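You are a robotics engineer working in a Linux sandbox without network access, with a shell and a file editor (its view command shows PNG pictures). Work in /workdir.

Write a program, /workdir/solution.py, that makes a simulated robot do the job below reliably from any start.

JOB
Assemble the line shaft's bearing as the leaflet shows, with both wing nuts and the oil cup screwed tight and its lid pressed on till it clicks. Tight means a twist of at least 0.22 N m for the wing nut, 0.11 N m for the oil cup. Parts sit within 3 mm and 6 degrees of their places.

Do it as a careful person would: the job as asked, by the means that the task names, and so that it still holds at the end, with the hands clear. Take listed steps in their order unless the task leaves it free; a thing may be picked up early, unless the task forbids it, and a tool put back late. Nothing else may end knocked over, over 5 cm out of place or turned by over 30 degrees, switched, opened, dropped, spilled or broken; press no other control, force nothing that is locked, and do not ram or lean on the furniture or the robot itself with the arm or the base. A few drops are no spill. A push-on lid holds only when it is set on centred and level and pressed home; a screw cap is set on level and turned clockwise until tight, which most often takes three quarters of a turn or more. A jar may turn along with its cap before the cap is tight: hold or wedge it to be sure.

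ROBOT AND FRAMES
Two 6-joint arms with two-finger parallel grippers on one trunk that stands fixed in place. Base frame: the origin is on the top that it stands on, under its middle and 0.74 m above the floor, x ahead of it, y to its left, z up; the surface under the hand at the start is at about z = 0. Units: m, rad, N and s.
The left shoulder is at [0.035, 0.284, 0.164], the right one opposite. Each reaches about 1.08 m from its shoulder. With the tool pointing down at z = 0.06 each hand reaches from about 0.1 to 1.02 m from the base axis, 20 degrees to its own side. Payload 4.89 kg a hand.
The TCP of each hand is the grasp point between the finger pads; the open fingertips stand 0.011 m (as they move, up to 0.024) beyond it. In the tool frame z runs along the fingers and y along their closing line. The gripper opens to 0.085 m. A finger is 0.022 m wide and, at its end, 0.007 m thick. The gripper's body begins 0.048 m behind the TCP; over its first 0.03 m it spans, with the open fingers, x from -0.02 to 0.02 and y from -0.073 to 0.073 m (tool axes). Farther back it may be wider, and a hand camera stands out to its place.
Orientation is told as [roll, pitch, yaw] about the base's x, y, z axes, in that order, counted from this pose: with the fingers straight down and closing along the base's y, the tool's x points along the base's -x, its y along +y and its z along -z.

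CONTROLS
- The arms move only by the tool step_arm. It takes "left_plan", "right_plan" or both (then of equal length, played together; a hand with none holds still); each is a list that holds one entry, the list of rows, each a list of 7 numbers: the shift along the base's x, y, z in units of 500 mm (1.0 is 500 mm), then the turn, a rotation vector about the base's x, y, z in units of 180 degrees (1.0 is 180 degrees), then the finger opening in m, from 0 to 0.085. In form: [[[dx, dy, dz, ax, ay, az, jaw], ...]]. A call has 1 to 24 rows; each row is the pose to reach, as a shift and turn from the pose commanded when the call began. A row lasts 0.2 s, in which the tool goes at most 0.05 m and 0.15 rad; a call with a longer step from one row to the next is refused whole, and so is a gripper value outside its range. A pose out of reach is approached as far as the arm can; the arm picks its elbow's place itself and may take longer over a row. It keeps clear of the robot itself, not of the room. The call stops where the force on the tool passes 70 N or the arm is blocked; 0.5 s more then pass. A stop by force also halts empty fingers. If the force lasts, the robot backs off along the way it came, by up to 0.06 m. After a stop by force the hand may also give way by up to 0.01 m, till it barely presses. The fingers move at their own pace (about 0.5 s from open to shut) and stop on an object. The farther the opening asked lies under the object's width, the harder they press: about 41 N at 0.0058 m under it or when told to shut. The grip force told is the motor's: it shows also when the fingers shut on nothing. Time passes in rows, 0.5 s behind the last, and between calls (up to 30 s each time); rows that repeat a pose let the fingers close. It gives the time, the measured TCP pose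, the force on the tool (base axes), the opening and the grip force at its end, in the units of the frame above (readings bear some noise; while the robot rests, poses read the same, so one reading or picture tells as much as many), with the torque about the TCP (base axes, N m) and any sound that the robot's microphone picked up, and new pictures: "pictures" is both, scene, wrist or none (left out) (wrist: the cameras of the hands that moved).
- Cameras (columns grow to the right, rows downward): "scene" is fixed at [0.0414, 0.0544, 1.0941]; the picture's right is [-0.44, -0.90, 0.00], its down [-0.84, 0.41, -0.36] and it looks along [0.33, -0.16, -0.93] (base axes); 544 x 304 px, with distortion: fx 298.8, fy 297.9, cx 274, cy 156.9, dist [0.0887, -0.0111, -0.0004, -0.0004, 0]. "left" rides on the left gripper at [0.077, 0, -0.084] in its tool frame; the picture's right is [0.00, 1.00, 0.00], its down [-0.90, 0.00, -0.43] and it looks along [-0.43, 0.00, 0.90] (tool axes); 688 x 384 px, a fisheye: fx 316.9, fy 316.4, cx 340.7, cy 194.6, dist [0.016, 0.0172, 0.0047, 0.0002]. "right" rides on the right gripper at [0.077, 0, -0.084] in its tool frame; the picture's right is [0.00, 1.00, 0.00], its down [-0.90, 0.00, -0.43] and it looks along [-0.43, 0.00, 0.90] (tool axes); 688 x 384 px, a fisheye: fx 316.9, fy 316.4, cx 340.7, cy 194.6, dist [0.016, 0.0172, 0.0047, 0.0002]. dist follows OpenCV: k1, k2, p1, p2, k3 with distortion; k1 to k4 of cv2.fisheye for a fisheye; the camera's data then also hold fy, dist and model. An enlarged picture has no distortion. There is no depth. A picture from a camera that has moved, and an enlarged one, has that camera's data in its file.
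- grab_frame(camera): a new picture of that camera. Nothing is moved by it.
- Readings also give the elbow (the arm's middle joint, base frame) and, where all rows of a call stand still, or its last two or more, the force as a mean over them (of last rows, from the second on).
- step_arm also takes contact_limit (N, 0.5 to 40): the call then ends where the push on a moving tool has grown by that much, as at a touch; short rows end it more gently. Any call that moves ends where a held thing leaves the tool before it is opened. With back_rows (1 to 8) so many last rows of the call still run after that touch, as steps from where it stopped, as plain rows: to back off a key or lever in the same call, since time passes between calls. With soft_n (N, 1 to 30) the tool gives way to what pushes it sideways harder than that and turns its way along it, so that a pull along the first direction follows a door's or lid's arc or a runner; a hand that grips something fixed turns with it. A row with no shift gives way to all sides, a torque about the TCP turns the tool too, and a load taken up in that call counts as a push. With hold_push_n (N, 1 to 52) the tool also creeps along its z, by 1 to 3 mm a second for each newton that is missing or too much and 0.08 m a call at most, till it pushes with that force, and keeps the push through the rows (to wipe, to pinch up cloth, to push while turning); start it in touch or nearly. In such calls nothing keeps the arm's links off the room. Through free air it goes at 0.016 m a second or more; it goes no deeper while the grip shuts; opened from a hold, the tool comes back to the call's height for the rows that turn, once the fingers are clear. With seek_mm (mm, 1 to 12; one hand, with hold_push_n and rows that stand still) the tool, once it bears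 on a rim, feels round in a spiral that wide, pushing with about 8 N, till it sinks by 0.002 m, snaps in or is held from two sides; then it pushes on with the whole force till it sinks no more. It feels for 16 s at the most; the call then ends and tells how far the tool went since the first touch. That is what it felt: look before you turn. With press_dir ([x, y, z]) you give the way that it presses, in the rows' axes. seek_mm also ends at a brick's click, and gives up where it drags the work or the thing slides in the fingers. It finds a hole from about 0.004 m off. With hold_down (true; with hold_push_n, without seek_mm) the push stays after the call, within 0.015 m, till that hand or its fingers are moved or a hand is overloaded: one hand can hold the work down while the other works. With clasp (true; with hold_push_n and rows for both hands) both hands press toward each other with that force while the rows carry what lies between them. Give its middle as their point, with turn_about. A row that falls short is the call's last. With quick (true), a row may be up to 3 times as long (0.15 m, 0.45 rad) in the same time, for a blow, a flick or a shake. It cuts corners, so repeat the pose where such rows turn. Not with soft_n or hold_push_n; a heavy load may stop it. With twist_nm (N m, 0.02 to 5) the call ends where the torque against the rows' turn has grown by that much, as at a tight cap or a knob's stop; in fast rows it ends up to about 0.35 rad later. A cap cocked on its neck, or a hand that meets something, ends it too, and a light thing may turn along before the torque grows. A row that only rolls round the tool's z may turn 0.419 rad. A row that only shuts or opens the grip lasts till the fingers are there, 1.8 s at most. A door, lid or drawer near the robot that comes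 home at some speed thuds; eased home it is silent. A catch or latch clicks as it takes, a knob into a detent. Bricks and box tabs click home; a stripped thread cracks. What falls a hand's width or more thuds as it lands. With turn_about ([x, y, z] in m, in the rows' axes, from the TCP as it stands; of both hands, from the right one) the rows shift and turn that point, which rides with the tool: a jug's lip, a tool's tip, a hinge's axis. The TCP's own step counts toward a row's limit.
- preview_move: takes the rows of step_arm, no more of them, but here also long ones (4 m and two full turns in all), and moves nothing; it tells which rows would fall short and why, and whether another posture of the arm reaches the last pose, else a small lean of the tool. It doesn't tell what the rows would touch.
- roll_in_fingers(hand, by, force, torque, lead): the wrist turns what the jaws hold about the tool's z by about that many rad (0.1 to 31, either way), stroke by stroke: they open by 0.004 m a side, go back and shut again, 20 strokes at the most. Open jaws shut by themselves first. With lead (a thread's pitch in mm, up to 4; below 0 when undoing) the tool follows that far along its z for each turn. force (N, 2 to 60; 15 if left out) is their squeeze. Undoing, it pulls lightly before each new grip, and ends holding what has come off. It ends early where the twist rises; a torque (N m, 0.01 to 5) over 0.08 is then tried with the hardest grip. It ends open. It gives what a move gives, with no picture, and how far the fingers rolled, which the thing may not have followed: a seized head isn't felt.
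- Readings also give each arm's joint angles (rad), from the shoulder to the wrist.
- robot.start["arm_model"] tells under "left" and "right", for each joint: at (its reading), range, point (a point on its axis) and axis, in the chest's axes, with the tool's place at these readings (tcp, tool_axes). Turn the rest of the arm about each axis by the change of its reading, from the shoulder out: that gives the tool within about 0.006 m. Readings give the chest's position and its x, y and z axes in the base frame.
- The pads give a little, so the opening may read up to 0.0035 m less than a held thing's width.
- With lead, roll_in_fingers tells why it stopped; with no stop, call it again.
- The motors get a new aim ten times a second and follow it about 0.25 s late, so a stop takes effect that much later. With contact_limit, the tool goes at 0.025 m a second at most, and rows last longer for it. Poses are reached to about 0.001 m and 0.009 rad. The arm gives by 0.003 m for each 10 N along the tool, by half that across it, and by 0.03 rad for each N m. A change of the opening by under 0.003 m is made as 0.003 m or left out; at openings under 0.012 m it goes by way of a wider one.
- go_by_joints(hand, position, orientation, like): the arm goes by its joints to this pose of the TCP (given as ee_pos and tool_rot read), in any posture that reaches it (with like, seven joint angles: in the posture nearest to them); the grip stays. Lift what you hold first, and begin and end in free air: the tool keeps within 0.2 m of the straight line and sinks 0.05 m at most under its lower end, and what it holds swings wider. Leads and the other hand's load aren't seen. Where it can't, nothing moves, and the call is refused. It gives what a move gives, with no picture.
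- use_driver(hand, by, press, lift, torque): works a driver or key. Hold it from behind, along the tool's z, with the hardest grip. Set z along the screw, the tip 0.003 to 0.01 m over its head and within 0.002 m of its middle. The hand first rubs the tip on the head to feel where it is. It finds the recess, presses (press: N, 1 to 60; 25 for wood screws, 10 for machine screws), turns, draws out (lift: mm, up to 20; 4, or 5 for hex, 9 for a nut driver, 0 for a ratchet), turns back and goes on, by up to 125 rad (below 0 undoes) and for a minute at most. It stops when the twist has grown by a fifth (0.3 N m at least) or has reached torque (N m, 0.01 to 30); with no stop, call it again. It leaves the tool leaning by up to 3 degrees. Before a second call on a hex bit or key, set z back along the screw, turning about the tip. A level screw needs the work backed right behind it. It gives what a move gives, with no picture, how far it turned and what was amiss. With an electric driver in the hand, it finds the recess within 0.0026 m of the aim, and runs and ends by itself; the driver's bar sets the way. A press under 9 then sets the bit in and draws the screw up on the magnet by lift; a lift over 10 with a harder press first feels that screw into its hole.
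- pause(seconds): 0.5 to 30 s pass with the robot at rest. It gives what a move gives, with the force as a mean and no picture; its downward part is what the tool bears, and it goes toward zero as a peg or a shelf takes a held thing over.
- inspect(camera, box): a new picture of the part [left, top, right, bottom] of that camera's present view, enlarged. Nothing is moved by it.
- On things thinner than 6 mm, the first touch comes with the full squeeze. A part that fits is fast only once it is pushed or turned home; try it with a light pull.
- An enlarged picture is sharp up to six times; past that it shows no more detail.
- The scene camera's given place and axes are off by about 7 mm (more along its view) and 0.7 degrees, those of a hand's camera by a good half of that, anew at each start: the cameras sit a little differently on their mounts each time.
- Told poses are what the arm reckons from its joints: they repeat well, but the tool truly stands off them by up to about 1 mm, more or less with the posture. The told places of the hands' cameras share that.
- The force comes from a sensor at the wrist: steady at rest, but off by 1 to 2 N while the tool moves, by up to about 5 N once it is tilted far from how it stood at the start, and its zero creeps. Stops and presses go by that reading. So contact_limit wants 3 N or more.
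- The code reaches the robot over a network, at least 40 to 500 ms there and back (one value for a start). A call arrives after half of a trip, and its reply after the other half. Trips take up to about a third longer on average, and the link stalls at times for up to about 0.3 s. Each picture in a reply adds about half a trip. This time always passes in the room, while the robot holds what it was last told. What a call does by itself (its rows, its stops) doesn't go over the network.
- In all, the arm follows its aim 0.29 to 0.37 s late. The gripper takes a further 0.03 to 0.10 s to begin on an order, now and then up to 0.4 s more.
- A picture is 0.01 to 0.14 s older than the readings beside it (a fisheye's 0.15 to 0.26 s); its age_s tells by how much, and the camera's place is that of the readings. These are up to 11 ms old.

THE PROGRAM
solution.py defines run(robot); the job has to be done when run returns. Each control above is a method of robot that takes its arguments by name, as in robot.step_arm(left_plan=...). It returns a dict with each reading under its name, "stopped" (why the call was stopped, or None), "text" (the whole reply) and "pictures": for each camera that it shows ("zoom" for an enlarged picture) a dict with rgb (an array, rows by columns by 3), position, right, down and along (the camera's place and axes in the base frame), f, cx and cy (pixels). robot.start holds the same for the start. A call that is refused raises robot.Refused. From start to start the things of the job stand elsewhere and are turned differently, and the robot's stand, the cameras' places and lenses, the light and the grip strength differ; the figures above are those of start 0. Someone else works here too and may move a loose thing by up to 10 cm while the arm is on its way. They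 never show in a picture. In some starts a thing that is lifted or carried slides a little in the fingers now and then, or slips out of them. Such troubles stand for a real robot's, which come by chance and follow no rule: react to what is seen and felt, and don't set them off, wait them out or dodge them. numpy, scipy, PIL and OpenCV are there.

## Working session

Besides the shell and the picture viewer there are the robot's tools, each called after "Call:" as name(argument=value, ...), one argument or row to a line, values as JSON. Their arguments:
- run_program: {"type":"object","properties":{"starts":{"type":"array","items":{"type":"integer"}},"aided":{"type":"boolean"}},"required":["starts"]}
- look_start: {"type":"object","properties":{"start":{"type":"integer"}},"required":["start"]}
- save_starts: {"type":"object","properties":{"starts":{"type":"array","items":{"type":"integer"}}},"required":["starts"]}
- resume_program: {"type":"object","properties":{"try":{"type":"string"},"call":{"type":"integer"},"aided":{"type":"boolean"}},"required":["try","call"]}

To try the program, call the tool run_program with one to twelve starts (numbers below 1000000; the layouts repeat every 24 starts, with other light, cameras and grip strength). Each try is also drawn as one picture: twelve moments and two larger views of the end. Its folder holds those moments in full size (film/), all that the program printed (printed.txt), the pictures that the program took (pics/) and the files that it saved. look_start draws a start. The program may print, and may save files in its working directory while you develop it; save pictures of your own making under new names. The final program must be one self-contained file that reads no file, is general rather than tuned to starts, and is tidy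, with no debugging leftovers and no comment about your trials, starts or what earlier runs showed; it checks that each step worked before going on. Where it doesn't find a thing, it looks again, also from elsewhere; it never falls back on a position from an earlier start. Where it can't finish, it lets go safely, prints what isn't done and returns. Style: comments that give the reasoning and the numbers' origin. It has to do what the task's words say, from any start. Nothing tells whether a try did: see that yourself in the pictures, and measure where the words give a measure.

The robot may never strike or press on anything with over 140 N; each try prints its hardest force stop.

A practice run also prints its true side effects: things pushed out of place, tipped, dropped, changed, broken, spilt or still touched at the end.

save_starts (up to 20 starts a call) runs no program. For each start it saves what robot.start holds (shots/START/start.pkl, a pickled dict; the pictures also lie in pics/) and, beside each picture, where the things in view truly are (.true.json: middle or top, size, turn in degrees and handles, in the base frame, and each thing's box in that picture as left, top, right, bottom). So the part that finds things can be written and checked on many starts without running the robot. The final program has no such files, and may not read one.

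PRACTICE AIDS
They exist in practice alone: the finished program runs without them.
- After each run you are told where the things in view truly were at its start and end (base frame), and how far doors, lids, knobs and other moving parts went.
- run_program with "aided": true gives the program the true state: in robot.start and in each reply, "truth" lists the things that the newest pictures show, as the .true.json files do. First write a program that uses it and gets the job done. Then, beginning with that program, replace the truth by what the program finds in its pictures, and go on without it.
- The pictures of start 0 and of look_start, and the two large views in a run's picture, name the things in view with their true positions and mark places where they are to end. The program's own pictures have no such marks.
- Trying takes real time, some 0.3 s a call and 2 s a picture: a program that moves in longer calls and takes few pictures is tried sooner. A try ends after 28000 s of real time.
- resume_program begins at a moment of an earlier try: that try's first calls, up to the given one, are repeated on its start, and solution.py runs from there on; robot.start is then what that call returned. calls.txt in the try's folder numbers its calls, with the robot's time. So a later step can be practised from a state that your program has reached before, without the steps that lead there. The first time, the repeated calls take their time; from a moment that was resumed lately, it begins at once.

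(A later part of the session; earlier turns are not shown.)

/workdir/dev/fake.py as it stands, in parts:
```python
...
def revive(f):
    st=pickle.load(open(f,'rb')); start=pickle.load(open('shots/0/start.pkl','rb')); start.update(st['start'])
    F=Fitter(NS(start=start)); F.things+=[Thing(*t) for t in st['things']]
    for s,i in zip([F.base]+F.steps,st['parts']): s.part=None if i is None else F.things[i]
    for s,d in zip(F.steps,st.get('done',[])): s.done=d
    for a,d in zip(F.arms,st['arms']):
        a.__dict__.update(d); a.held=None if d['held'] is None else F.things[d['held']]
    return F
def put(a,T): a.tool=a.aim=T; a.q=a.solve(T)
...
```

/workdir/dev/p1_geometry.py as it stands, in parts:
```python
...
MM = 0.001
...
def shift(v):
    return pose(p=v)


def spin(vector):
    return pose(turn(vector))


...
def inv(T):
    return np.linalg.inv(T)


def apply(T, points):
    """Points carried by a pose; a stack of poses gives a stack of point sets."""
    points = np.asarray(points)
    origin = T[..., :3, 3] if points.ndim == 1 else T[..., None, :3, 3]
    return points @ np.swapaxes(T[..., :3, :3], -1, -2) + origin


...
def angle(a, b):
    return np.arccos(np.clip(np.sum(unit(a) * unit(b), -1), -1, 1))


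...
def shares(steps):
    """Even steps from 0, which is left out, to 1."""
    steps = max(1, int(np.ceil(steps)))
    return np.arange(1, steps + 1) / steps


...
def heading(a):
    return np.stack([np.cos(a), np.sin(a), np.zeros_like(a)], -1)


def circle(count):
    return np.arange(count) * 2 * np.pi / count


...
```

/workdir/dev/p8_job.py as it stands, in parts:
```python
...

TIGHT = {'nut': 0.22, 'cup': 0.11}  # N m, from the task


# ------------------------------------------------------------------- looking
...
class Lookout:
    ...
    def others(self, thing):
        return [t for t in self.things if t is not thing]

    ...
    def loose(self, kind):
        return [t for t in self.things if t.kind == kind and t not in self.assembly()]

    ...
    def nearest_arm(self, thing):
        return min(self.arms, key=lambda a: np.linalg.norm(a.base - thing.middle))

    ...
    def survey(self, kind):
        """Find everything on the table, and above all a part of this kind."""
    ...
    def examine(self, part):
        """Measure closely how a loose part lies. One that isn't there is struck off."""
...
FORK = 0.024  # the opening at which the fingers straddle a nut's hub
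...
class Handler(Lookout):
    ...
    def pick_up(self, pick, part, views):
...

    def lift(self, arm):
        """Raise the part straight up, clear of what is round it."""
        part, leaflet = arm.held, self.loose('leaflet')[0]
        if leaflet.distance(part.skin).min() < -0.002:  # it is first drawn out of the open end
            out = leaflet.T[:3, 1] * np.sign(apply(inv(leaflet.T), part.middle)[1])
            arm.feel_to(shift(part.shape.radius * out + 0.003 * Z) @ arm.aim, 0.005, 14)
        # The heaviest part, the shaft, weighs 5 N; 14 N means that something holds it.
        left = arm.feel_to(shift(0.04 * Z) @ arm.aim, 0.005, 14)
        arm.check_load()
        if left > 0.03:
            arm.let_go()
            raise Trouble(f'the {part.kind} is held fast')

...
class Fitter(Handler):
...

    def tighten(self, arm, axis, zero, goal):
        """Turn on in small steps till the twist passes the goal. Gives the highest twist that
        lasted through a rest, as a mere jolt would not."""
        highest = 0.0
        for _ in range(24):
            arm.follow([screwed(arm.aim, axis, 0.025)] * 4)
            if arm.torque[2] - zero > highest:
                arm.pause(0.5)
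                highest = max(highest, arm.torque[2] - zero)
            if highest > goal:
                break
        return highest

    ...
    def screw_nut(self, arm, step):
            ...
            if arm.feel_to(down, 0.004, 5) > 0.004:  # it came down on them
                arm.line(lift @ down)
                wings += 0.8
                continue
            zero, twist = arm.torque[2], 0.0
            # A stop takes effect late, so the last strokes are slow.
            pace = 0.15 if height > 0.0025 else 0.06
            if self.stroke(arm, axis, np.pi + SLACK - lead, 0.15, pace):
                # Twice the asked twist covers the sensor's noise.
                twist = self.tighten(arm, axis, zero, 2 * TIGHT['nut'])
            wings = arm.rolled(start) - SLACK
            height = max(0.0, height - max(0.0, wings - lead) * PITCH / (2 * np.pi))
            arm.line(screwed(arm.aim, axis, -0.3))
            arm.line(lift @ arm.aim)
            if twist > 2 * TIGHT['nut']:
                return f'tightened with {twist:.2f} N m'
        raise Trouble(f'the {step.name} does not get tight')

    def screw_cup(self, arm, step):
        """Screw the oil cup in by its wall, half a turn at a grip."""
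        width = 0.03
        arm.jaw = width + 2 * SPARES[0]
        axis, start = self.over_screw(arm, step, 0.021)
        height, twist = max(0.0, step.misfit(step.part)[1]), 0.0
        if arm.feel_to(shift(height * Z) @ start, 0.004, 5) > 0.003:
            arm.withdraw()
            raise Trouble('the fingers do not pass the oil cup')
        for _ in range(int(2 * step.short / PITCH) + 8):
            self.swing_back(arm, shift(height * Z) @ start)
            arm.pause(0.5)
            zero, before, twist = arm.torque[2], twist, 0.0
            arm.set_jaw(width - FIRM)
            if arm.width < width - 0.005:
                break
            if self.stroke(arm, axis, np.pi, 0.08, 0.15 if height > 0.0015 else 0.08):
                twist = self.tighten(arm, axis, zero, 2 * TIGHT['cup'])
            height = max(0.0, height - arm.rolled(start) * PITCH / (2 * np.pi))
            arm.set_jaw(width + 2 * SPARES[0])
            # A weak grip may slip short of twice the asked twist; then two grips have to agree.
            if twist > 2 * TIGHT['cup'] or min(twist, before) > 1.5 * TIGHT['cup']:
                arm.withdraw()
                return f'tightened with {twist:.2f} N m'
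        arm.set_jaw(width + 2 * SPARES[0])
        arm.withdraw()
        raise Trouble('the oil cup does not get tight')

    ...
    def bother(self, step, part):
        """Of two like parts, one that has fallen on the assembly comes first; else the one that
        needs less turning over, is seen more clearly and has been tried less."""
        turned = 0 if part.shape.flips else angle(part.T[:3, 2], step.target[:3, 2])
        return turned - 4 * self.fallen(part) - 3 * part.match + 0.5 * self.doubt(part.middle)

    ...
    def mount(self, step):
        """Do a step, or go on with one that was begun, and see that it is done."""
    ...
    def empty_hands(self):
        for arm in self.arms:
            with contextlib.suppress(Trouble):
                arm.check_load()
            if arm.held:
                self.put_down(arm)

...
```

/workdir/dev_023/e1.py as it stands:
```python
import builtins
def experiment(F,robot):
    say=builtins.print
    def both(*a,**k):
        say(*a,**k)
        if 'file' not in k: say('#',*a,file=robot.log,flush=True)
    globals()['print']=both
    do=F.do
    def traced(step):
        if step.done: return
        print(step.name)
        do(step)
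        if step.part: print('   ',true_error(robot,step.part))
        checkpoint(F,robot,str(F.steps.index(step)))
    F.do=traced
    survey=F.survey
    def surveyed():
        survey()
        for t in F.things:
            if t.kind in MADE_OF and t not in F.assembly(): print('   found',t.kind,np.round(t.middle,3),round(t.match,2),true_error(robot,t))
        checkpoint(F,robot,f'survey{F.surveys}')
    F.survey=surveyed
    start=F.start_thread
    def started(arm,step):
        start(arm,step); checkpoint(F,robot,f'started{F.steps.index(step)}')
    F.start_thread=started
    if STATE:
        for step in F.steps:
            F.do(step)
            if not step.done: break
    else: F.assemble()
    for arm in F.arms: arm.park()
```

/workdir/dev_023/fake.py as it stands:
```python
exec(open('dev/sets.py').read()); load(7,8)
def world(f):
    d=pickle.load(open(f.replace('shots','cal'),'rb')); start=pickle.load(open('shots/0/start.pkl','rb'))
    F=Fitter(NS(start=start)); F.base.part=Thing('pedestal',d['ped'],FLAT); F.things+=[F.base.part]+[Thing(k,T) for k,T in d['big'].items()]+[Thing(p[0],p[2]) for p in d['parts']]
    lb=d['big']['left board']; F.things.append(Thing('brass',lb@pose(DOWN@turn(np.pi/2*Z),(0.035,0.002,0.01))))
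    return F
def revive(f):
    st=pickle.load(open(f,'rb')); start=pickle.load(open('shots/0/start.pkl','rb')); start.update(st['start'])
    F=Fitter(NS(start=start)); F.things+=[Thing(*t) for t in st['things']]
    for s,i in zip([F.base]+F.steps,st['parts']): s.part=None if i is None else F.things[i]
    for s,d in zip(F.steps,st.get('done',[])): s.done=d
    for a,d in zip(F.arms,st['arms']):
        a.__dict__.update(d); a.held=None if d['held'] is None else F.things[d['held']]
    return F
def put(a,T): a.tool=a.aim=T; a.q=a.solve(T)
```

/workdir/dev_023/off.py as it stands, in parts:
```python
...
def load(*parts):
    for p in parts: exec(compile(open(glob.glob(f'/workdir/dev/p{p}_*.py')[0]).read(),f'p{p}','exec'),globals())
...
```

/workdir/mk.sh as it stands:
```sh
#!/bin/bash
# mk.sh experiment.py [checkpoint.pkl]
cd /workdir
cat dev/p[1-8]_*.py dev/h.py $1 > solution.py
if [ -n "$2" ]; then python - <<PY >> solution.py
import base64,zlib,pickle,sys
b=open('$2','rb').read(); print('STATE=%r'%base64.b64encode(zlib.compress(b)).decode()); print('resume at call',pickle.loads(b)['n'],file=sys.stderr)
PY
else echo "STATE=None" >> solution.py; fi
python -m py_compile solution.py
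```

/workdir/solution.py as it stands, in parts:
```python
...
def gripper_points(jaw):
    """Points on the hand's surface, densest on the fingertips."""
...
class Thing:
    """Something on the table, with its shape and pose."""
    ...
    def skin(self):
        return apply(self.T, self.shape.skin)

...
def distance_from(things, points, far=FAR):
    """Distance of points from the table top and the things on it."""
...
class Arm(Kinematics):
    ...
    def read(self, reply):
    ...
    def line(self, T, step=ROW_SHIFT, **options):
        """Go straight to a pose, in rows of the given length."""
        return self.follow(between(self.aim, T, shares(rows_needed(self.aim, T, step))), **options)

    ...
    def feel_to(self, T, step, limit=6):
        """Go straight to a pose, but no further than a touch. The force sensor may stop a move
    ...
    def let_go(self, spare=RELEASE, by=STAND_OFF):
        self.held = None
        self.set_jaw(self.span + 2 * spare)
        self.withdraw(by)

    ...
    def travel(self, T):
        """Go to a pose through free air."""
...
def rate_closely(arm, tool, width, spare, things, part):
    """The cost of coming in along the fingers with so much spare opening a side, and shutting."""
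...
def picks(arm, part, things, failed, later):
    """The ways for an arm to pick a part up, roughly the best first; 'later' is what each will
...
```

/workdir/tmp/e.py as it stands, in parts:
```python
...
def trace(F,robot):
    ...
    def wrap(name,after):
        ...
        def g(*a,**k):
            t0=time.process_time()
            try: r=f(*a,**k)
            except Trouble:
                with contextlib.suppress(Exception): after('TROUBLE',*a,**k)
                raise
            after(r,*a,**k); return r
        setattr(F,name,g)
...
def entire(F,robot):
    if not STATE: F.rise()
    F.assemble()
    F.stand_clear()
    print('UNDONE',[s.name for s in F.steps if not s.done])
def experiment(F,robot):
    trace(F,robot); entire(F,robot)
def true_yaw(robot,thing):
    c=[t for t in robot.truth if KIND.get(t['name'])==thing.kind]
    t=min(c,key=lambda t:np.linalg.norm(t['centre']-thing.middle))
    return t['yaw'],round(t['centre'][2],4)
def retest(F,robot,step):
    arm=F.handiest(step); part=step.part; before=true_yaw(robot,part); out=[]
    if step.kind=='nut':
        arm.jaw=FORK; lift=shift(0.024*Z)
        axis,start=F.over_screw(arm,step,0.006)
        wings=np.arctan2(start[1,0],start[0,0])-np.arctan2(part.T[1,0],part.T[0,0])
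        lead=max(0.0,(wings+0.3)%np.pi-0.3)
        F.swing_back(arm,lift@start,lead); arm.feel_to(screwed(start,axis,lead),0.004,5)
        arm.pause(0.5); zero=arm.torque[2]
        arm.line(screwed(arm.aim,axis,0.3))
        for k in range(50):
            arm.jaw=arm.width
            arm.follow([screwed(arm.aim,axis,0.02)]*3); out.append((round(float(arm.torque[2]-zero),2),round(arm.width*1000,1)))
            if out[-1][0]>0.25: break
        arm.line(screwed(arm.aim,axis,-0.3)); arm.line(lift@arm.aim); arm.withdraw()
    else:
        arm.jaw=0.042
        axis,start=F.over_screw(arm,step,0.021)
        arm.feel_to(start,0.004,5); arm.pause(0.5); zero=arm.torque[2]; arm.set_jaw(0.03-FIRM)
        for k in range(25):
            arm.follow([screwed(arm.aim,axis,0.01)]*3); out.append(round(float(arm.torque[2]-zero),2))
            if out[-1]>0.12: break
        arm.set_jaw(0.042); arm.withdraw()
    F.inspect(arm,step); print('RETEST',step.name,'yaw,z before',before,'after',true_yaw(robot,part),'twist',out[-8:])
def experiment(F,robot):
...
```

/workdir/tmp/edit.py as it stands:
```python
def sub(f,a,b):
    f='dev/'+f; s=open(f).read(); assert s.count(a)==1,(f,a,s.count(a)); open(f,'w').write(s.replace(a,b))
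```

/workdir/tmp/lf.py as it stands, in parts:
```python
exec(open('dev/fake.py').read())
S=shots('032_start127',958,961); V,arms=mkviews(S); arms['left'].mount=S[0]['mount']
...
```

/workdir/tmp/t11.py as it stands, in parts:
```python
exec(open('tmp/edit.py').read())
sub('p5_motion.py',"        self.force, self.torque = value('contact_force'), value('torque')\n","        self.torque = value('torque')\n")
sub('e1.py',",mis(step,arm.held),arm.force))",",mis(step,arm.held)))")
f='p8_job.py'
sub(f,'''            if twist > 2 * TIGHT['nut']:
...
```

```bash
cd /workdir; cp solution.py tmp/final_037.py; python - <<'E'
exec(open('tmp/edit.py').read())
sub('p8_job.py','''TIGHT = {'nut': 0.22, 'cup': 0.11}  # N m, from the task
''','''TIGHT = {'nut': 0.22, 'cup': 0.11}  # N m, from the task
SURPLUS = 0.12  # N m more is turned to, six times the noise of the wrist's sensor
''')
sub('p8_job.py','''    def lift(self, arm):
        """Raise the part straight up, clear of what is round it."""
''','''    def way_out(self, arm):
        """If something overhangs the held part, such as the shaft's end: the shortest level
        shift that is free and after which the part can rise."""
        things = self.others(arm.held)
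        points = np.vstack([arm.held.skin[::2], apply(arm.tool, gripper_points(arm.span)[::3])])
        rise = np.linspace(0.004 * Z, 0.04 * Z, 10)

        def room(shifts):
            return distance_from(things, points + shifts[:, None], 0.01).min()

        if room(rise) < -1.5 * MM:  # less than that may be an error of the fit
            for length in np.arange(0.005, 0.045, 0.005):
                free = [out for out in length * heading(circle(16))
                        if room(shares(8)[:, None] * out + 0.002 * Z) > -MM]
                best = max(free, key=lambda out: room(out + rise), default=None)
                if free and room(best + rise) > 0.003:
                    return best
        return None

    def lift(self, arm):
        """Raise the part straight up, clear of what is round it."""
''')
sub('p8_job.py','''        # The heaviest part, the shaft, weighs 5 N; 14 N means that something holds it.
''','''        elif (out := self.way_out(arm)) is not None:
            arm.line(shift(0.002 * Z) @ arm.aim)
            arm.feel_to(shift(out) @ arm.aim, 0.005, 8)
        # The heaviest part, the shaft, weighs 5 N; 14 N means that something holds it.
''')
sub('p8_job.py','''    def tighten(self, arm, axis, zero, goal):
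        """Turn on in small steps till the twist passes the goal. Gives the highest twist that
        lasted through a rest, as a mere jolt would not."""
        highest = 0.0
        for _ in range(24):
''','''    def tighten(self, arm, kind, axis, zero):
        """Turn on in small steps till the twist is there. Gives the highest twist that lasted
        through a rest, as a mere jolt would not."""
        highest = 0.0
        for _ in range(24):
            if kind == 'nut':  # jaws that are pried open past their order would bite back hard
                arm.jaw = max(arm.jaw, arm.width)
''')
sub('p8_job.py','''            if highest > goal:
''','''            if highest > TIGHT[kind] + SURPLUS:
''')
sub('p8_job.py','''                # Twice the asked twist covers the sensor's noise.
                twist = self.tighten(arm, axis, zero, 2 * TIGHT['nut'])
''','''                twist = self.tighten(arm, 'nut', axis, zero)
''')
sub('p8_job.py','''            arm.line(lift @ arm.aim)
            if twist > 2 * TIGHT['nut']:
''','''            arm.line(lift @ arm.aim)
            arm.jaw = FORK
            if twist > TIGHT['nut'] + SURPLUS:
''')
sub('p8_job.py','''self.tighten(arm, axis, zero, 2 * TIGHT['cup'])''','''self.tighten(arm, 'cup', axis, zero)''')
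sub('p8_job.py','''            # A weak grip may slip short of twice the asked twist; then two grips have to agree.
            if twist > 2 * TIGHT['cup'] or min(twist, before) > 1.5 * TIGHT['cup']:
''','''            # A weak grip may slip short of the whole surplus; then two grips have to agree.
            if twist > TIGHT['cup'] + SURPLUS or min(twist, before) > TIGHT['cup'] + SURPLUS / 2:
''')
E
grep -n '.\{101,\}' dev/p[1-9]_*.py; grep -n "def shares" -A4 dev/p1_geometry.py; grep -n "def heading" -A4 dev/p1_geometry.py; grep -n "def others" -A3 dev/p8_job.py; cat dev/sets.py | head -20
cat > tmp/tuck.py <<'E'
def tuck_plan(F,part,dx,dy):
    ped,things,floor,mid=F.base.part.T,F.others(part),part.skin[:,2].min(),part.middle
    for side in (1,-1):
        spot=apply(ped,np.array([dx,side*dy,0.0222]))
        for yaw in circle(8):
            G=shift(spot)@spin(yaw*Z)@shift(-np.r_[mid[:2],floor])@part.T
            ghost=Thing(part.kind,G)
            if distance_from(things,ghost.skin[ghost.skin[:,2]>0.026]).min()<0.002: continue
            for arm in F.arms:
                for pick in itertools.islice(picks(arm,ghost,things,[],0),4):
                    if rate_closely(arm,part.T@pick.grasp,pick.width,pick.spare,things,part)<np.inf and angle((part.T@pick.grasp)[:3,2],-Z)<1.25:
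                        return pick,G,side*0.035*ped[:3,1]
def tuck(F,robot,step,dx,dy):
    if F.stale or not F.loose(step.kind): F.survey(step.kind)
    part=min(F.loose(step.kind),key=lambda t:F.bother(step,t))
    views=F.examine(part)
    plan=tuck_plan(F,part,dx,dy)
    if not plan: return print('TUCK no plan',step.name)
    pick,G,out=plan; arm=pick.arm; tool=G@pick.grasp
    F.pick_up(pick,part,views)
    arm.travel(shift(out+0.05*Z)@tool); arm.line(shift(out+0.003*Z)@tool,0.01); arm.feel_to(shift(0.003*Z)@tool,0.005,6)
    arm.line(shift(-0.001*Z)@tool,0.002,contact_limit=5); arm.let_go(); F.tried=[]
    print('TUCK done',step.name)
E
cat > tmp/t_out.py <<'E'
exec(open('dev/fake.py').read()); exec(open('tmp/tuck.py').read())
import time
for run in ['036_start145','036_start149','036_start163']:
  for cp,k in (('3',4),('6',7),('7',8),('8',9)):
    F=revive(f'runs/{run}/cp_{cp}.pkl'); step=F.steps[k]
    for a in F.arms: put(a,a.rest)
    if not F.loose(step.kind): continue
    part=F.loose(step.kind)[0]; t=time.time()
    plan=tuck_plan(F,part,0.003,0.052)
    if not plan: print(run,step.name,'no plan',round(time.time()-t)); continue
    pick,G,out=plan; arm=pick.arm
    res=[]
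    for T in (part.T.copy(),G):
        part.T=T; put(arm,T@pick.grasp); arm.held,arm.grip,arm.span=part,inv(pick.grasp),pick.width
        t=time.time(); o=F.way_out(arm); res.append((None if o is None else np.round(F.base.part.T[:3,:3].T@o*1000),round(time.time()-t,2))); arm.held=None
    print(run,step.name,'side',np.round(F.base.part.T[:3,:3].T@out*1000),'tilt',round(angle((G@pick.grasp)[:3,2],-Z),2),res)
E
timeout 560 python tmp/t_out.py
```

```text
113:def shares(steps):
114-    """Even steps from 0, which is left out, to 1."""
115-    steps = max(1, int(np.ceil(steps)))
116-    return np.arange(1, steps + 1) / steps
117-
126:def heading(a):
127-    return np.stack([np.cos(a), np.sin(a), np.zeros_like(a)], -1)
128-
129-
130-def circle(count):
92:    def others(self, thing):
93-        return [t for t in self.things if t is not thing]
94-
95-    def assembly(self):
exec(open('dev/off.py').read()); load(1,2,3,4,5,6)
KIND={'half brass':'brass','collared shaft':'shaft','boxwood spacer':'spacer','iron yoke':'yoke','wing nut':'nut','oil cup':'cup','oil cup lid':'lid'}
RUNS=sorted(glob.glob('runs/009_*/shots.pkl')+glob.glob('runs/010_*/shots.pkl'))
def dataset(f,cal=True):
    S=pickle.load(open(f,'rb')); V,arms=mkviews(S)
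    for v,z in zip(V,S): v.truth=z['truth'] or []
    c=f.replace('shots','cal')
    if cal and os.path.exists(c):
        d=pickle.load(open(c,'rb'))
        for h in arms: arms[h].mount=d[h]
    return V,arms
def truth_of(views,name,near=None):
    c=[t for v in views for t in v.truth if t['name']==name]
    if near is not None: c.sort(key=lambda t:np.linalg.norm(np.subtract(t['centre'],near)))
    return c[0] if c else None
```

```bash
cd /workdir; python - <<'E'
import pickle
for cp in '3678':
    st=pickle.load(open(f'runs/036_start145/cp_{cp}.pkl','rb')); print(cp,[t[0] for t in st['things']])
E
```

```text
3 ['pedestal', 'leaflet', 'left board', 'right board', 'yoke', 'spacer', 'nut', 'cup', 'lid', 'nut', 'brass', 'shaft', 'brass', 'spacer']
6 ['pedestal', 'leaflet', 'left board', 'right board', 'cup', 'lid', 'nut', 'brass', 'shaft', 'brass', 'spacer', 'spacer', 'yoke', 'nut']
7 ['pedestal', 'leaflet', 'left board', 'right board', 'cup', 'lid', 'brass', 'shaft', 'brass', 'spacer', 'spacer', 'yoke', 'nut', 'nut']
8 ['pedestal', 'leaflet', 'left board', 'right board', 'lid', 'brass', 'shaft', 'brass', 'spacer', 'spacer', 'yoke', 'nut', 'nut', 'cup']
```

```bash
cd /workdir; sed -i "s/for run in \['036_start145','036_start149','036_start163'\]:/for run in sys.argv[1:]:/" tmp/t_out.py; (timeout 150 python -u tmp/t_out.py 036_start145 > tmp/o1.txt 2>&1 &) ; timeout 150 python -u tmp/t_out.py 036_start149 > tmp/o2.txt 2>&1; cat tmp/o1.txt tmp/o2.txt
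```

```text
036_start145 second spacer side [-0. 35. -0.] tilt 0.38 [(None, 0.0), (array([13., 22., -0.]), 0.45)]
036_start145 second wing nut no plan 7
036_start145 oil cup no plan 0
036_start145 lid side [-0. 35.  0.] tilt 0.38 [(None, 0.0), (array([ 3., 25., -0.]), 0.61)]
```

```bash
cd /workdir; python - <<'E'
s=open('tmp/tuck.py').read()
s=s.replace("    for side in (1,-1):\n        spot=apply(ped,np.array([dx,side*dy,0.0222]))\n        for yaw in circle(8):\n","    t0=time.process_time()\n    for yaw in circle(8):\n        for side in (1,-1):\n            spot=apply(ped,np.array([dx,side*dy,0.0222]))\n            if time.process_time()-t0>60: return None\n")
s=s.replace("for arm in F.arms:","for arm in [F.nearest_arm(part)]:")
open('tmp/tuck.py','w').write(s)
s=open('tmp/e_tight2.py').read()
s=s[:s.index('def experiment')]+'''def experiment(F,robot):
    trace(F,robot); mount=F.mount; seen=set(); way=F.way_out
    def told(arm):
        o=way(arm)
        if o is not None: print('WAYOUT',arm.held.kind,np.round(o*1000))
        return o
    F.way_out=told
    def tested(step):
        if step.name in ('second spacer','second wing nut','lid') and step not in seen:
            seen.add(step)
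            try: tuck(F,robot,step,0.003,0.051)
            except Trouble as t: print('TUCK failed',t); F.empty_hands()
        mount(step)
        if step.kind=='nut':
            try: retest(F,robot,step)
            except Trouble as t: print('RETEST failed',t)
    F.mount=tested
    entire(F,robot)
'''
s=s.replace('out[-1][0]>0.25','out[-1][0]>0.22')
open('tmp/e_tuck.py','w').write(s)
E
cat tmp/tuck.py | head -16; cat dev/e1.py tmp/tuck.py tmp/e_tuck.py > tmp/e.py; ./mk.sh tmp/e.py; timeout 200 python -u tmp/t_out.py 036_start163
```

```text
def tuck_plan(F,part,dx,dy):
    ped,things,floor,mid=F.base.part.T,F.others(part),part.skin[:,2].min(),part.middle
    t0=time.process_time()
    for yaw in circle(8):
        for side in (1,-1):
            spot=apply(ped,np.array([dx,side*dy,0.0222]))
            if time.process_time()-t0>60: return None
            G=shift(spot)@spin(yaw*Z)@shift(-np.r_[mid[:2],floor])@part.T
            ghost=Thing(part.kind,G)
            if distance_from(things,ghost.skin[ghost.skin[:,2]>0.026]).min()<0.002: continue
            for arm in [F.nearest_arm(part)]:
                for pick in itertools.islice(picks(arm,ghost,things,[],0),4):
                    if rate_closely(arm,part.T@pick.grasp,pick.width,pick.spare,things,part)<np.inf and angle((part.T@pick.grasp)[:3,2],-Z)<1.25:
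                        return pick,G,side*0.035*ped[:3,1]
def tuck(F,robot,step,dx,dy):
    if F.stale or not F.loose(step.kind): F.survey(step.kind)
036_start163 second spacer no plan 61
036_start163 second wing nut no plan 5
036_start163 oil cup no plan 0
036_start163 lid no plan 49
```

```bash
cd /workdir; sed -i 's/tuck(F,robot,step,0.003,0.051)/tuck(F,robot,step,0.003,0.054)/' tmp/e_tuck.py; cat dev/e1.py tmp/tuck.py tmp/e_tuck.py > tmp/e.py; ./mk.sh tmp/e.py; grep -c "0.054" solution.py
```

```text
1
```

Call:
run_program(
  starts=[169,170,172,174,175,193],
  aided=true,
)

```text
start 169: the program ran to its end; ended at 6647 s after 2601 calls; force stops 0; side effects: none; picture: runs/038_start169/film.png
truly, at the start (base frame, m): bearing pedestal middle [0.226, 0.044, 0.05], turned -128.0 degrees; half brass middle [0.235, 0.232, 0.018], turned -74.0 degrees; half brass middle [0.365, 0.337, 0.023], turned 90.0 degrees; collared shaft middle [0.37, 0.273, 0.029], turned -90.0 degrees; boxwood spacer middle [0.316, 0.218, 0.012], turned -20.0 degrees; boxwood spacer middle [0.259, 0.345, 0.016], turned -56.0 degrees; iron yoke middle [0.267, -0.221, 0.03], turned 51.0 degrees; wing nut middle [0.389, -0.091, 0.009], turned 13.0 degrees; wing nut middle [0.403, -0.338, 0.007], turned -180.0 degrees; oil cup middle [0.503, -0.299, 0.015], turned -48.0 degrees; oil cup lid middle [0.323, -0.336, 0.015], turned -74.0 degrees; bearing leaflet middle [0.583, 0.117, 0.133], turned -92.0 degrees; new carrot seed tin middle [0.42, -0.68, 0.141], turned -74.0 degrees; left bearing board middle [0.33, 0.335, 0.015], turned -90.0 degrees
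truly, at the end (base frame, m): bearing pedestal middle [0.226, 0.044, 0.05], turned -128.0 degrees; half brass middle [0.226, 0.044, 0.053], turned -128.0 degrees; half brass middle [0.227, 0.044, 0.078], turned -128.0 degrees; collared shaft middle [0.226, 0.044, 0.065], turned 52.0 degrees; boxwood spacer middle [0.189, -0.004, 0.072], turned 5.0 degrees; boxwood spacer middle [0.263, 0.091, 0.072], turned -84.0 degrees; iron yoke middle [0.227, 0.044, 0.097], turned 52.0 degrees; wing nut middle [0.189, -0.004, 0.102], turned -142.0 degrees; wing nut middle [0.263, 0.091, 0.102], turned -117.0 degrees; oil cup middle [0.227, 0.044, 0.13], turned 90.0 degrees; oil cup lid middle [0.259, 0.013, 0.036], turned 11.0 degrees; new carrot seed tin middle [0.42, -0.68, 0.141], turned -74.0 degrees; stone dish middle [0.23, -0.7, 0.146], turned -14.0 degrees; left bearing board middle [0.33, 0.335, 0.015], turned -90.0 degrees; right bearing board middle [0.33, -0.215, 0.01], turned -90.0 degrees; cabbage seed drawer middle [0.372, -0.735, -0.037], slid to 0.0 (shut 0.0, open 0.195)
truly, parts that move: cabbage seed drawer slides from 0 (shut) to 195 (open) mm: 0 at the start, 0 to 0 on the way, 0 at the end; tomato seed drawer slides from 0 (shut) to 195 (open) mm: 0 at the start, 0 to 0 on the way, 0 at the end
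TUCK done second spacer
WAYOUT spacer [18. -8.  0.]
RETEST first wing nut yaw,z before (-142.0, 0.102) after (-143.0, 0.102) twist [(-0.02, 23.8), (0.0, 23.8), (0.0, 23.8), (0.0, 24.1), (0.0, 24.1), (0.03, 24.1), (0.15, 24.8), (0.26, 25.1)]
TUCK failed the nut has slipped out
RETEST second wing nut yaw,z before (-117.0, 0.102) after (-117.0, 0.102) twist [(-0.01, 24.4), (0.01, 24.4), (0.01, 24.4), (0.0, 24.4), (0.02, 24.4), (0.07, 24.4), (0.13, 25.1), (0.24, 25.7)]
TUCK done lid
UNDONE ['lid']
peak MB 602 real 10139 sim 6647.3 pictures 609

start 170: the program ran to its end; ended at 2190 s after 1085 calls; force stops 0; side effects: none; picture: runs/038_start170/film.png
truly, at the start (base frame, m): bearing pedestal middle [0.319, 0.077, 0.05], turned 98.0 degrees; half brass middle [0.281, 0.422, 0.024], turned 115.0 degrees; half brass middle [0.369, 0.357, 0.023], turned 91.0 degrees; collared shaft middle [0.461, 0.41, 0.018], turned 3.0 degrees; boxwood spacer middle [0.435, 0.205, 0.006], turned 83.0 degrees; boxwood spacer middle [0.217, 0.245, 0.006], turned -153.0 degrees; iron yoke middle [0.257, -0.149, 0.03], turned 155.0 degrees; wing nut middle [0.36, -0.207, 0.017], turned 72.0 degrees; wing nut middle [0.215, -0.256, 0.01], turned 37.0 degrees; oil cup middle [0.501, -0.302, 0.015], turned 132.0 degrees; oil cup lid middle [0.339, -0.272, 0.022], turned 138.0 degrees; bearing leaflet middle [0.57, 0.103, 0.133], turned -89.0 degrees; right bearing board middle [0.331, -0.195, 0.01], turned -94.0 degrees; left bearing board middle [0.334, 0.355, 0.015], turned -89.0 degrees
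truly, at the end (base frame, m): bearing pedestal middle [0.319, 0.077, 0.05], turned 98.0 degrees; half brass middle [0.319, 0.077, 0.053], turned 99.0 degrees; half brass middle [0.319, 0.077, 0.078], turned 98.0 degrees; collared shaft middle [0.319, 0.077, 0.065], turned 99.0 degrees; boxwood spacer middle [0.328, 0.018, 0.072], turned 110.0 degrees; boxwood spacer middle [0.31, 0.136, 0.072], turned 141.0 degrees; iron yoke middle [0.319, 0.077, 0.097], turned 98.0 degrees; wing nut middle [0.31, 0.136, 0.102], turned -27.0 degrees; wing nut middle [0.327, 0.017, 0.102], turned -116.0 degrees; oil cup middle [0.319, 0.077, 0.13], turned -105.0 degrees; oil cup lid middle [0.319, 0.077, 0.155], turned -44.0 degrees; new carrot seed tin middle [0.42, -0.68, 0.141], turned -74.0 degrees; stone dish middle [0.23, -0.7, 0.146], turned -14.0 degrees; left bearing board middle [0.334, 0.355, 0.015], turned -89.0 degrees; cabbage seed drawer middle [0.372, -0.735, -0.037], slid to 0.0 (shut 0.0, open 0.195); right bearing board middle [0.331, -0.195, 0.01], turned -94.0 degrees
truly, parts that move: cabbage seed drawer slides from 0 (shut) to 195 (open) mm: 0 at the start, 0 to 0 on the way, 0 at the end
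TUCK no plan second spacer
RETEST first wing nut yaw,z before (-116.0, 0.102) after (-117.0, 0.102) twist [(0.01, 23.7), (0.0, 23.7), (0.01, 23.7), (0.01, 23.7), (0.01, 23.7), (0.09, 24.4), (0.15, 24.8), (0.27, 25.2)]
TUCK done second wing nut
WAYOUT nut [25.  0.  0.]
RETEST second wing nut yaw,z before (-27.0, 0.102) after (-27.0, 0.102) twist [(-0.01, 24.1), (-0.01, 24.1), (-0.01, 24.1), (0.0, 24.1), (0.01, 24.1), (0.03, 24.4), (0.13, 25.2), (0.26, 26.0)]
TUCK done lid
WAYOUT lid [-25.   0.   0.]
UNDONE []
peak MB 558 real 2888 sim 2189.6 pictures 155

start 172: the program ran to its end; ended at 2406 s after 1186 calls; force stops 0; side effects: none; picture: runs/038_start172/film.png
truly, at the start (base frame, m): bearing pedestal middle [0.28, 0.076, 0.05], turned -171.0 degrees; half brass middle [0.244, 0.298, 0.018], turned 96.0 degrees; half brass middle [0.373, 0.319, 0.023], turned 89.0 degrees; collared shaft middle [0.35, 0.216, 0.028], turned 93.0 degrees; boxwood spacer middle [0.403, 0.394, 0.016], turned -96.0 degrees; boxwood spacer middle [0.209, 0.444, 0.006], turned 169.0 degrees; iron yoke middle [0.27, -0.311, 0.03], turned -158.0 degrees; wing nut middle [0.415, -0.092, 0.009], turned -6.0 degrees; wing nut middle [0.336, -0.198, 0.017], turned 148.0 degrees; oil cup middle [0.316, -0.135, 0.025], turned 155.0 degrees; oil cup lid middle [0.392, -0.32, 0.022], turned 82.0 degrees; bearing leaflet middle [0.591, 0.149, 0.133], turned -99.0 degrees; right bearing board middle [0.33, -0.215, 0.01], turned -90.0 degrees; lantern leaflet middle [0.941, 0.32, 0.133], turned 90.0 degrees; left bearing board middle [0.338, 0.318, 0.015], turned -91.0 degrees
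truly, at the end (base frame, m): bearing pedestal middle [0.28, 0.076, 0.05], turned -171.0 degrees; half brass middle [0.28, 0.076, 0.053], turned -172.0 degrees; half brass middle [0.28, 0.076, 0.078], turned -172.0 degrees; collared shaft middle [0.28, 0.075, 0.065], turned 8.0 degrees; boxwood spacer middle [0.339, 0.086, 0.072], turned 16.0 degrees; boxwood spacer middle [0.221, 0.067, 0.072], turned 98.0 degrees; iron yoke middle [0.28, 0.076, 0.097], turned 8.0 degrees; wing nut middle [0.22, 0.067, 0.102], turned -131.0 degrees; wing nut middle [0.339, 0.085, 0.102], turned -36.0 degrees; oil cup middle [0.28, 0.076, 0.13], turned -111.0 degrees; oil cup lid middle [0.28, 0.076, 0.155], turned 90.0 degrees; new carrot seed tin middle [0.42, -0.68, 0.141], turned -74.0 degrees; stone dish middle [0.23, -0.7, 0.146], turned -14.0 degrees; left bearing board middle [0.338, 0.318, 0.015], turned -91.0 degrees; right bearing board middle [0.33, -0.215, 0.01], turned -90.0 degrees
truly, parts that move: cabbage seed drawer slides from 0 (shut) to 195 (open) mm: 0 at the start, 0 to 0 on the way, 0 at the end; tomato seed drawer slides from 0 (shut) to 195 (open) mm: 0 at the start, 0 to 0 on the way, 0 at the end
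TUCK done second spacer
WAYOUT spacer [ 8. 18.  0.]
RETEST first wing nut yaw,z before (-131.0, 0.102) after (-131.0, 0.102) twist [(0.01, 23.5), (-0.01, 23.5), (-0.01, 23.5), (-0.01, 23.5), (0.05, 24.5), (0.13, 24.8), (0.22, 25.5), (0.31, 25.8)]
TUCK done second wing nut
WAYOUT nut [ 0. 25.  0.]
RETEST second wing nut yaw,z before (-36.0, 0.102) after (-36.0, 0.102) twist [(-0.01, 23.5), (-0.01, 23.5), (0.01, 23.5), (0.01, 24.1), (0.07, 24.5), (0.14, 24.8), (0.2, 25.5), (0.27, 25.8)]
TUCK done lid
WAYOUT lid [ 0. 25.  0.]
UNDONE []
peak MB 567 real 3258 sim 2406.2 pictures 168

start 174: the program ran to its end; ended at 2147 s after 1064 calls; force stops 0; side effects: none; picture: runs/038_start174/film.png
truly, at the start (base frame, m): bearing pedestal middle [0.285, -0.039, 0.05], turned -177.0 degrees; half brass middle [0.246, 0.37, 0.013], turned 106.0 degrees; half brass middle [0.376, 0.247, 0.023], turned 91.0 degrees; collared shaft middle [0.382, 0.183, 0.029], turned -89.0 degrees; boxwood spacer middle [0.345, 0.316, 0.016], turned -169.0 degrees; boxwood spacer middle [0.249, 0.158, 0.016], turned 35.0 degrees; iron yoke middle [0.278, -0.389, 0.03], turned -173.0 degrees; wing nut middle [0.298, -0.21, 0.017], turned 136.0 degrees; wing nut middle [0.414, -0.437, 0.007], turned 15.0 degrees; oil cup middle [0.289, -0.272, 0.025], turned -174.0 degrees; oil cup lid middle [0.427, -0.318, 0.022], turned 6.0 degrees; bearing leaflet middle [0.571, 0.018, 0.133], turned -86.0 degrees; new carrot seed tin middle [0.42, -0.78, 0.141], turned -74.0 degrees; left bearing board middle [0.341, 0.244, 0.015], turned -89.0 degrees
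truly, at the end (base frame, m): bearing pedestal middle [0.285, -0.039, 0.05], turned -177.0 degrees; half brass middle [0.285, -0.039, 0.053], turned -177.0 degrees; half brass middle [0.285, -0.039, 0.078], turned -177.0 degrees; collared shaft middle [0.285, -0.038, 0.065], turned 3.0 degrees; boxwood spacer middle [0.226, -0.042, 0.072], turned 4.0 degrees; boxwood spacer middle [0.345, -0.036, 0.072], turned 167.0 degrees; iron yoke middle [0.285, -0.039, 0.097], turned -177.0 degrees; wing nut middle [0.225, -0.042, 0.102], turned 48.0 degrees; wing nut middle [0.345, -0.036, 0.102], turned 137.0 degrees; oil cup middle [0.285, -0.039, 0.13], turned -12.0 degrees; oil cup lid middle [0.285, -0.039, 0.155], turned -147.0 degrees; new carrot seed tin middle [0.42, -0.78, 0.141], turned -74.0 degrees; stone dish middle [0.23, -0.8, 0.146], turned -14.0 degrees; right bearing board middle [0.331, -0.303, 0.01], turned -90.0 degrees; left bearing board middle [0.341, 0.244, 0.015], turned -89.0 degrees
truly, parts that move: cabbage seed drawer slides from 0 (shut) to 195 (open) mm: 0 at the start, 0 to 0 on the way, 0 at the end
TUCK done second spacer
WAYOUT spacer [  8. -18.   0.]
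RETEST first wing nut yaw,z before (48.0, 0.102) after (48.0, 0.102) twist [(0.01, 24.1), (0.03, 24.1), (0.04, 24.1), (0.06, 24.5), (0.06, 24.5), (0.12, 24.8), (0.22, 25.5), (0.27, 25.9)]
TUCK done second wing nut
WAYOUT nut [-14.  14.   0.]
RETEST second wing nut yaw,z before (137.0, 0.102) after (137.0, 0.102) twist [(-0.01, 24.1), (-0.02, 24.1), (0.01, 24.1), (0.04, 24.5), (0.04, 24.5), (0.13, 25.2), (0.21, 25.5), (0.26, 26.2)]
TUCK done lid
WAYOUT lid [ 0. 25.  0.]
UNDONE []
peak MB 570 real 2879 sim 2147.1 pictures 146

start 175: the program ran to its end; ended at 2498 s after 1126 calls; force stops 0; side effects: none; picture: runs/038_start175/film.png
truly, at the start (base frame, m): bearing pedestal middle [0.235, 0.095, 0.05], turned -164.0 degrees; half brass middle [0.443, 0.36, 0.018], turned 54.0 degrees; half brass middle [0.365, 0.337, 0.023], turned 90.0 degrees; collared shaft middle [0.243, 0.285, 0.028], turned 170.0 degrees; boxwood spacer middle [0.306, 0.36, 0.016], turned -13.0 degrees; boxwood spacer middle [0.106, 0.26, 0.006], turned 86.0 degrees; iron yoke middle [0.237, -0.139, 0.028], turned 1.0 degrees; wing nut middle [0.392, -0.158, 0.019], turned 98.0 degrees; wing nut middle [0.407, -0.33, 0.01], turned 92.0 degrees; oil cup middle [0.397, -0.086, 0.018], turned 94.0 degrees; oil cup lid middle [0.369, -0.248, 0.022], turned -177.0 degrees; bearing leaflet middle [0.581, 0.056, 0.133], turned -87.0 degrees; lantern leaflet middle [0.941, 0.32, 0.133], turned 90.0 degrees; right bearing board middle [0.337, -0.215, 0.01], turned -85.0 degrees; left bearing board middle [0.33, 0.335, 0.015], turned -90.0 degrees
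truly, at the end (base frame, m): bearing pedestal middle [0.234, 0.095, 0.05], turned -164.0 degrees; half brass middle [0.235, 0.095, 0.053], turned 16.0 degrees; half brass middle [0.235, 0.095, 0.078], turned -164.0 degrees; collared shaft middle [0.235, 0.095, 0.065], turned 16.0 degrees; boxwood spacer middle [0.177, 0.079, 0.072], turned -87.0 degrees; boxwood spacer middle [0.293, 0.111, 0.072], turned 115.0 degrees; iron yoke middle [0.235, 0.095, 0.097], turned -164.0 degrees; wing nut middle [0.292, 0.112, 0.102], turned -108.0 degrees; wing nut middle [0.177, 0.078, 0.102], turned -132.0 degrees; oil cup middle [0.235, 0.095, 0.13], turned -11.0 degrees; oil cup lid middle [0.235, 0.095, 0.155], turned 174.0 degrees; new carrot seed tin middle [0.42, -0.68, 0.141], turned -74.0 degrees; stone dish middle [0.23, -0.7, 0.146], turned -14.0 degrees; left bearing board middle [0.33, 0.335, 0.015], turned -90.0 degrees; right bearing board middle [0.337, -0.215, 0.01], turned -85.0 degrees
truly, parts that move: cabbage seed drawer slides from 0 (shut) to 195 (open) mm: 0 at the start, 0 to 0 on the way, 0 at the end
TUCK no plan second spacer
RETEST first wing nut yaw,z before (-132.0, 0.102) after (-132.0, 0.102) twist [(0.0, 24.2), (-0.01, 24.2), (0.0, 24.2), (-0.01, 24.2), (0.0, 24.2), (0.05, 25.0), (0.16, 25.7), (0.28, 26.1)]
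TUCK failed the nut is not where it was
RETEST second wing nut yaw,z before (-107.0, 0.102) after (-108.0, 0.102) twist [(0.01, 24.6), (0.02, 24.6), (0.01, 24.6), (0.02, 24.6), (0.06, 25.0), (0.15, 25.7), (0.21, 26.5), (0.3, 26.9)]
TUCK done lid
WAYOUT lid [ 10. -23.   0.]
UNDONE []
peak MB 588 real 3286 sim 2497.8 pictures 165

start 193: the program ran to its end; ended at 6945 s after 2465 calls; force stops 0; side effects: none; picture: runs/038_start193/film.png
truly, at the start (base frame, m): bearing pedestal middle [0.226, 0.044, 0.05], turned -128.0 degrees; half brass middle [0.235, 0.232, 0.018], turned -74.0 degrees; half brass middle [0.365, 0.337, 0.023], turned 90.0 degrees; collared shaft middle [0.37, 0.273, 0.029], turned -90.0 degrees; boxwood spacer middle [0.316, 0.218, 0.012], turned -20.0 degrees; boxwood spacer middle [0.259, 0.345, 0.016], turned -56.0 degrees; iron yoke middle [0.267, -0.221, 0.03], turned 51.0 degrees; wing nut middle [0.389, -0.091, 0.009], turned 13.0 degrees; wing nut middle [0.403, -0.338, 0.007], turned -180.0 degrees; oil cup middle [0.503, -0.299, 0.015], turned -48.0 degrees; oil cup lid middle [0.323, -0.336, 0.015], turned -74.0 degrees; bearing leaflet middle [0.583, 0.117, 0.133], turned -92.0 degrees; right bearing board middle [0.33, -0.215, 0.01], turned -90.0 degrees; left bearing board middle [0.33, 0.335, 0.015], turned -90.0 degrees; new carrot seed tin middle [0.42, -0.68, 0.141], turned -74.0 degrees
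truly, at the end (base frame, m): bearing pedestal middle [0.226, 0.044, 0.05], turned -128.0 degrees; half brass middle [0.226, 0.044, 0.053], turned -128.0 degrees; half brass middle [0.226, 0.044, 0.078], turned -128.0 degrees; collared shaft middle [0.226, 0.044, 0.065], turned -128.0 degrees; boxwood spacer middle [0.19, -0.003, 0.072], turned 157.0 degrees; boxwood spacer middle [0.263, 0.091, 0.072], turned -156.0 degrees; iron yoke middle [0.226, 0.044, 0.097], turned -128.0 degrees; wing nut middle [0.189, -0.003, 0.102], turned -140.0 degrees; wing nut middle [0.263, 0.091, 0.102], turned -29.0 degrees; oil cup middle [0.226, 0.044, 0.13], turned 90.0 degrees; oil cup lid middle [0.26, 0.012, 0.036], turned 11.0 degrees; new carrot seed tin middle [0.42, -0.68, 0.141], turned -74.0 degrees; stone dish middle [0.23, -0.7, 0.146], turned -14.0 degrees; left bearing board middle [0.33, 0.335, 0.015], turned -90.0 degrees; right bearing board middle [0.33, -0.215, 0.01], turned -90.0 degrees; cabbage seed drawer middle [0.372, -0.735, -0.037], slid to 0.0 (shut 0.0, open 0.195)
truly, parts that move: cabbage seed drawer slides from 0 (shut) to 195 (open) mm: 0 at the start, 0 to 0 on the way, 0 at the end
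TUCK failed the spacer is not where it was
RETEST first wing nut yaw,z before (-140.0, 0.102) after (-141.0, 0.102) twist [(0.02, 23.6), (0.01, 23.6), (0.02, 23.6), (0.03, 23.6), (0.02, 23.9), (0.07, 24.5), (0.18, 24.8), (0.27, 25.7)]
TUCK done second wing nut
WAYOUT nut [-11.  11.   0.]
RETEST second wing nut yaw,z before (-29.0, 0.102) after (-29.0, 0.102) twist [(-0.01, 23.9), (0.01, 23.9), (0.0, 23.9), (0.0, 23.9), (0.0, 23.9), (0.05, 24.5), (0.17, 25.1), (0.25, 25.7)]
TUCK done lid
UNDONE ['lid']
peak MB 601 real 10250 sim 6944.3 pictures 573
```

```bash
cd /workdir; cat dev/p[1-9]_*.py > solution.py; python -m py_compile solution.py; grep -c "truth\|TUCK\|pickle" solution.py
for s in 169 193; do echo == $s; sed -n '/TUCK done lid/,$p' runs/038_start$s/log.txt | grep "^# lid" | sort | uniq -c;  sed -n '/TUCK done lid/,$p' runs/038_start$s/log.txt | grep "^#" | grep -v checkpoint | head -14 | cut -c1-150; done; grep -h "#    tighten" runs/038*/log.txt | awk '{printf "%s ",$3}'; echo; grep -h "tightened" runs/038*/log.txt | awk '{printf "%s:%s ",$3,$(NF-2)}'
```

```text
0
== 169
     10 # lid: no lid is found
     10 # lid: the lid is not where it was
# TUCK done lid
#    ==== lid
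#    examine lid 0.79 [0.2709 0.0131 0.0389] 46.0 true-est [-11.9  -0.1  -2.9] tilt 0 yaw 11.0
# lid: the lid is not where it was
#    found lid [0.24  0.034 0.118] 0.35 true-est [ 18.9 -20.8 -81.7] tilt 0 yaw 11.0
#    examine lid 0.49 [0.2401 0.0338 0.1177] 93.0 true-est [ 18.9 -20.8 -81.7] tilt 0 yaw 11.0
# lid: the lid is not where it was
#    found lid [0.243 0.037 0.117] 0.29 true-est [ 15.9 -23.9 -81.3] tilt 0 yaw 11.0
#    examine lid 0.5 [0.2431 0.0369 0.1173] 95.0 true-est [ 15.9 -23.9 -81.3] tilt 0 yaw 11.0
# lid: the lid is not where it was
# lid: no lid is found
#    found lid [0.246 0.041 0.116] 0.2 true-est [ 13.2 -27.8 -80.3] tilt 0 yaw 11.0
#    examine lid 0.47 [0.2458 0.0408 0.1163] 94.0 true-est [ 13.2 -27.8 -80.3] tilt 0 yaw 11.0
# lid: the lid is not where it was
== 193
     19 # lid: no lid is found
      1 # lid: the lid is not where it was
# TUCK done lid
#    ==== lid
#    examine lid 0.79 [0.2686 0.0133 0.0402] 47.0 true-est [-8.6 -1.3 -4.2] tilt 0 yaw 11.0
# lid: the lid is not where it was
# lid: no lid is found
# lid: no lid is found
# lid: no lid is found
# lid: no lid is found
# lid: no lid is found
# lid: no lid is found
# lid: no lid is found
# lid: no lid is found
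# lid: no lid is found
# lid: no lid is found
0.36 0.35 0.35 0.34 0.36 0.39 0.41 0.36 0.33 0.35 0.36 0.24 0.35 0.35 0.44 0.35 0.38 0.46 
wing:0.36 wing:0.35 cup::0.35 wing:0.34 wing:0.36 cup::0.39 wing:0.41 wing:0.36 cup::0.33 wing:0.35 wing:0.36 cup::0.24 wing:0.35 wing:0.35 cup::0.44 wing:0.35 wing:0.38 cup::0.46 
```

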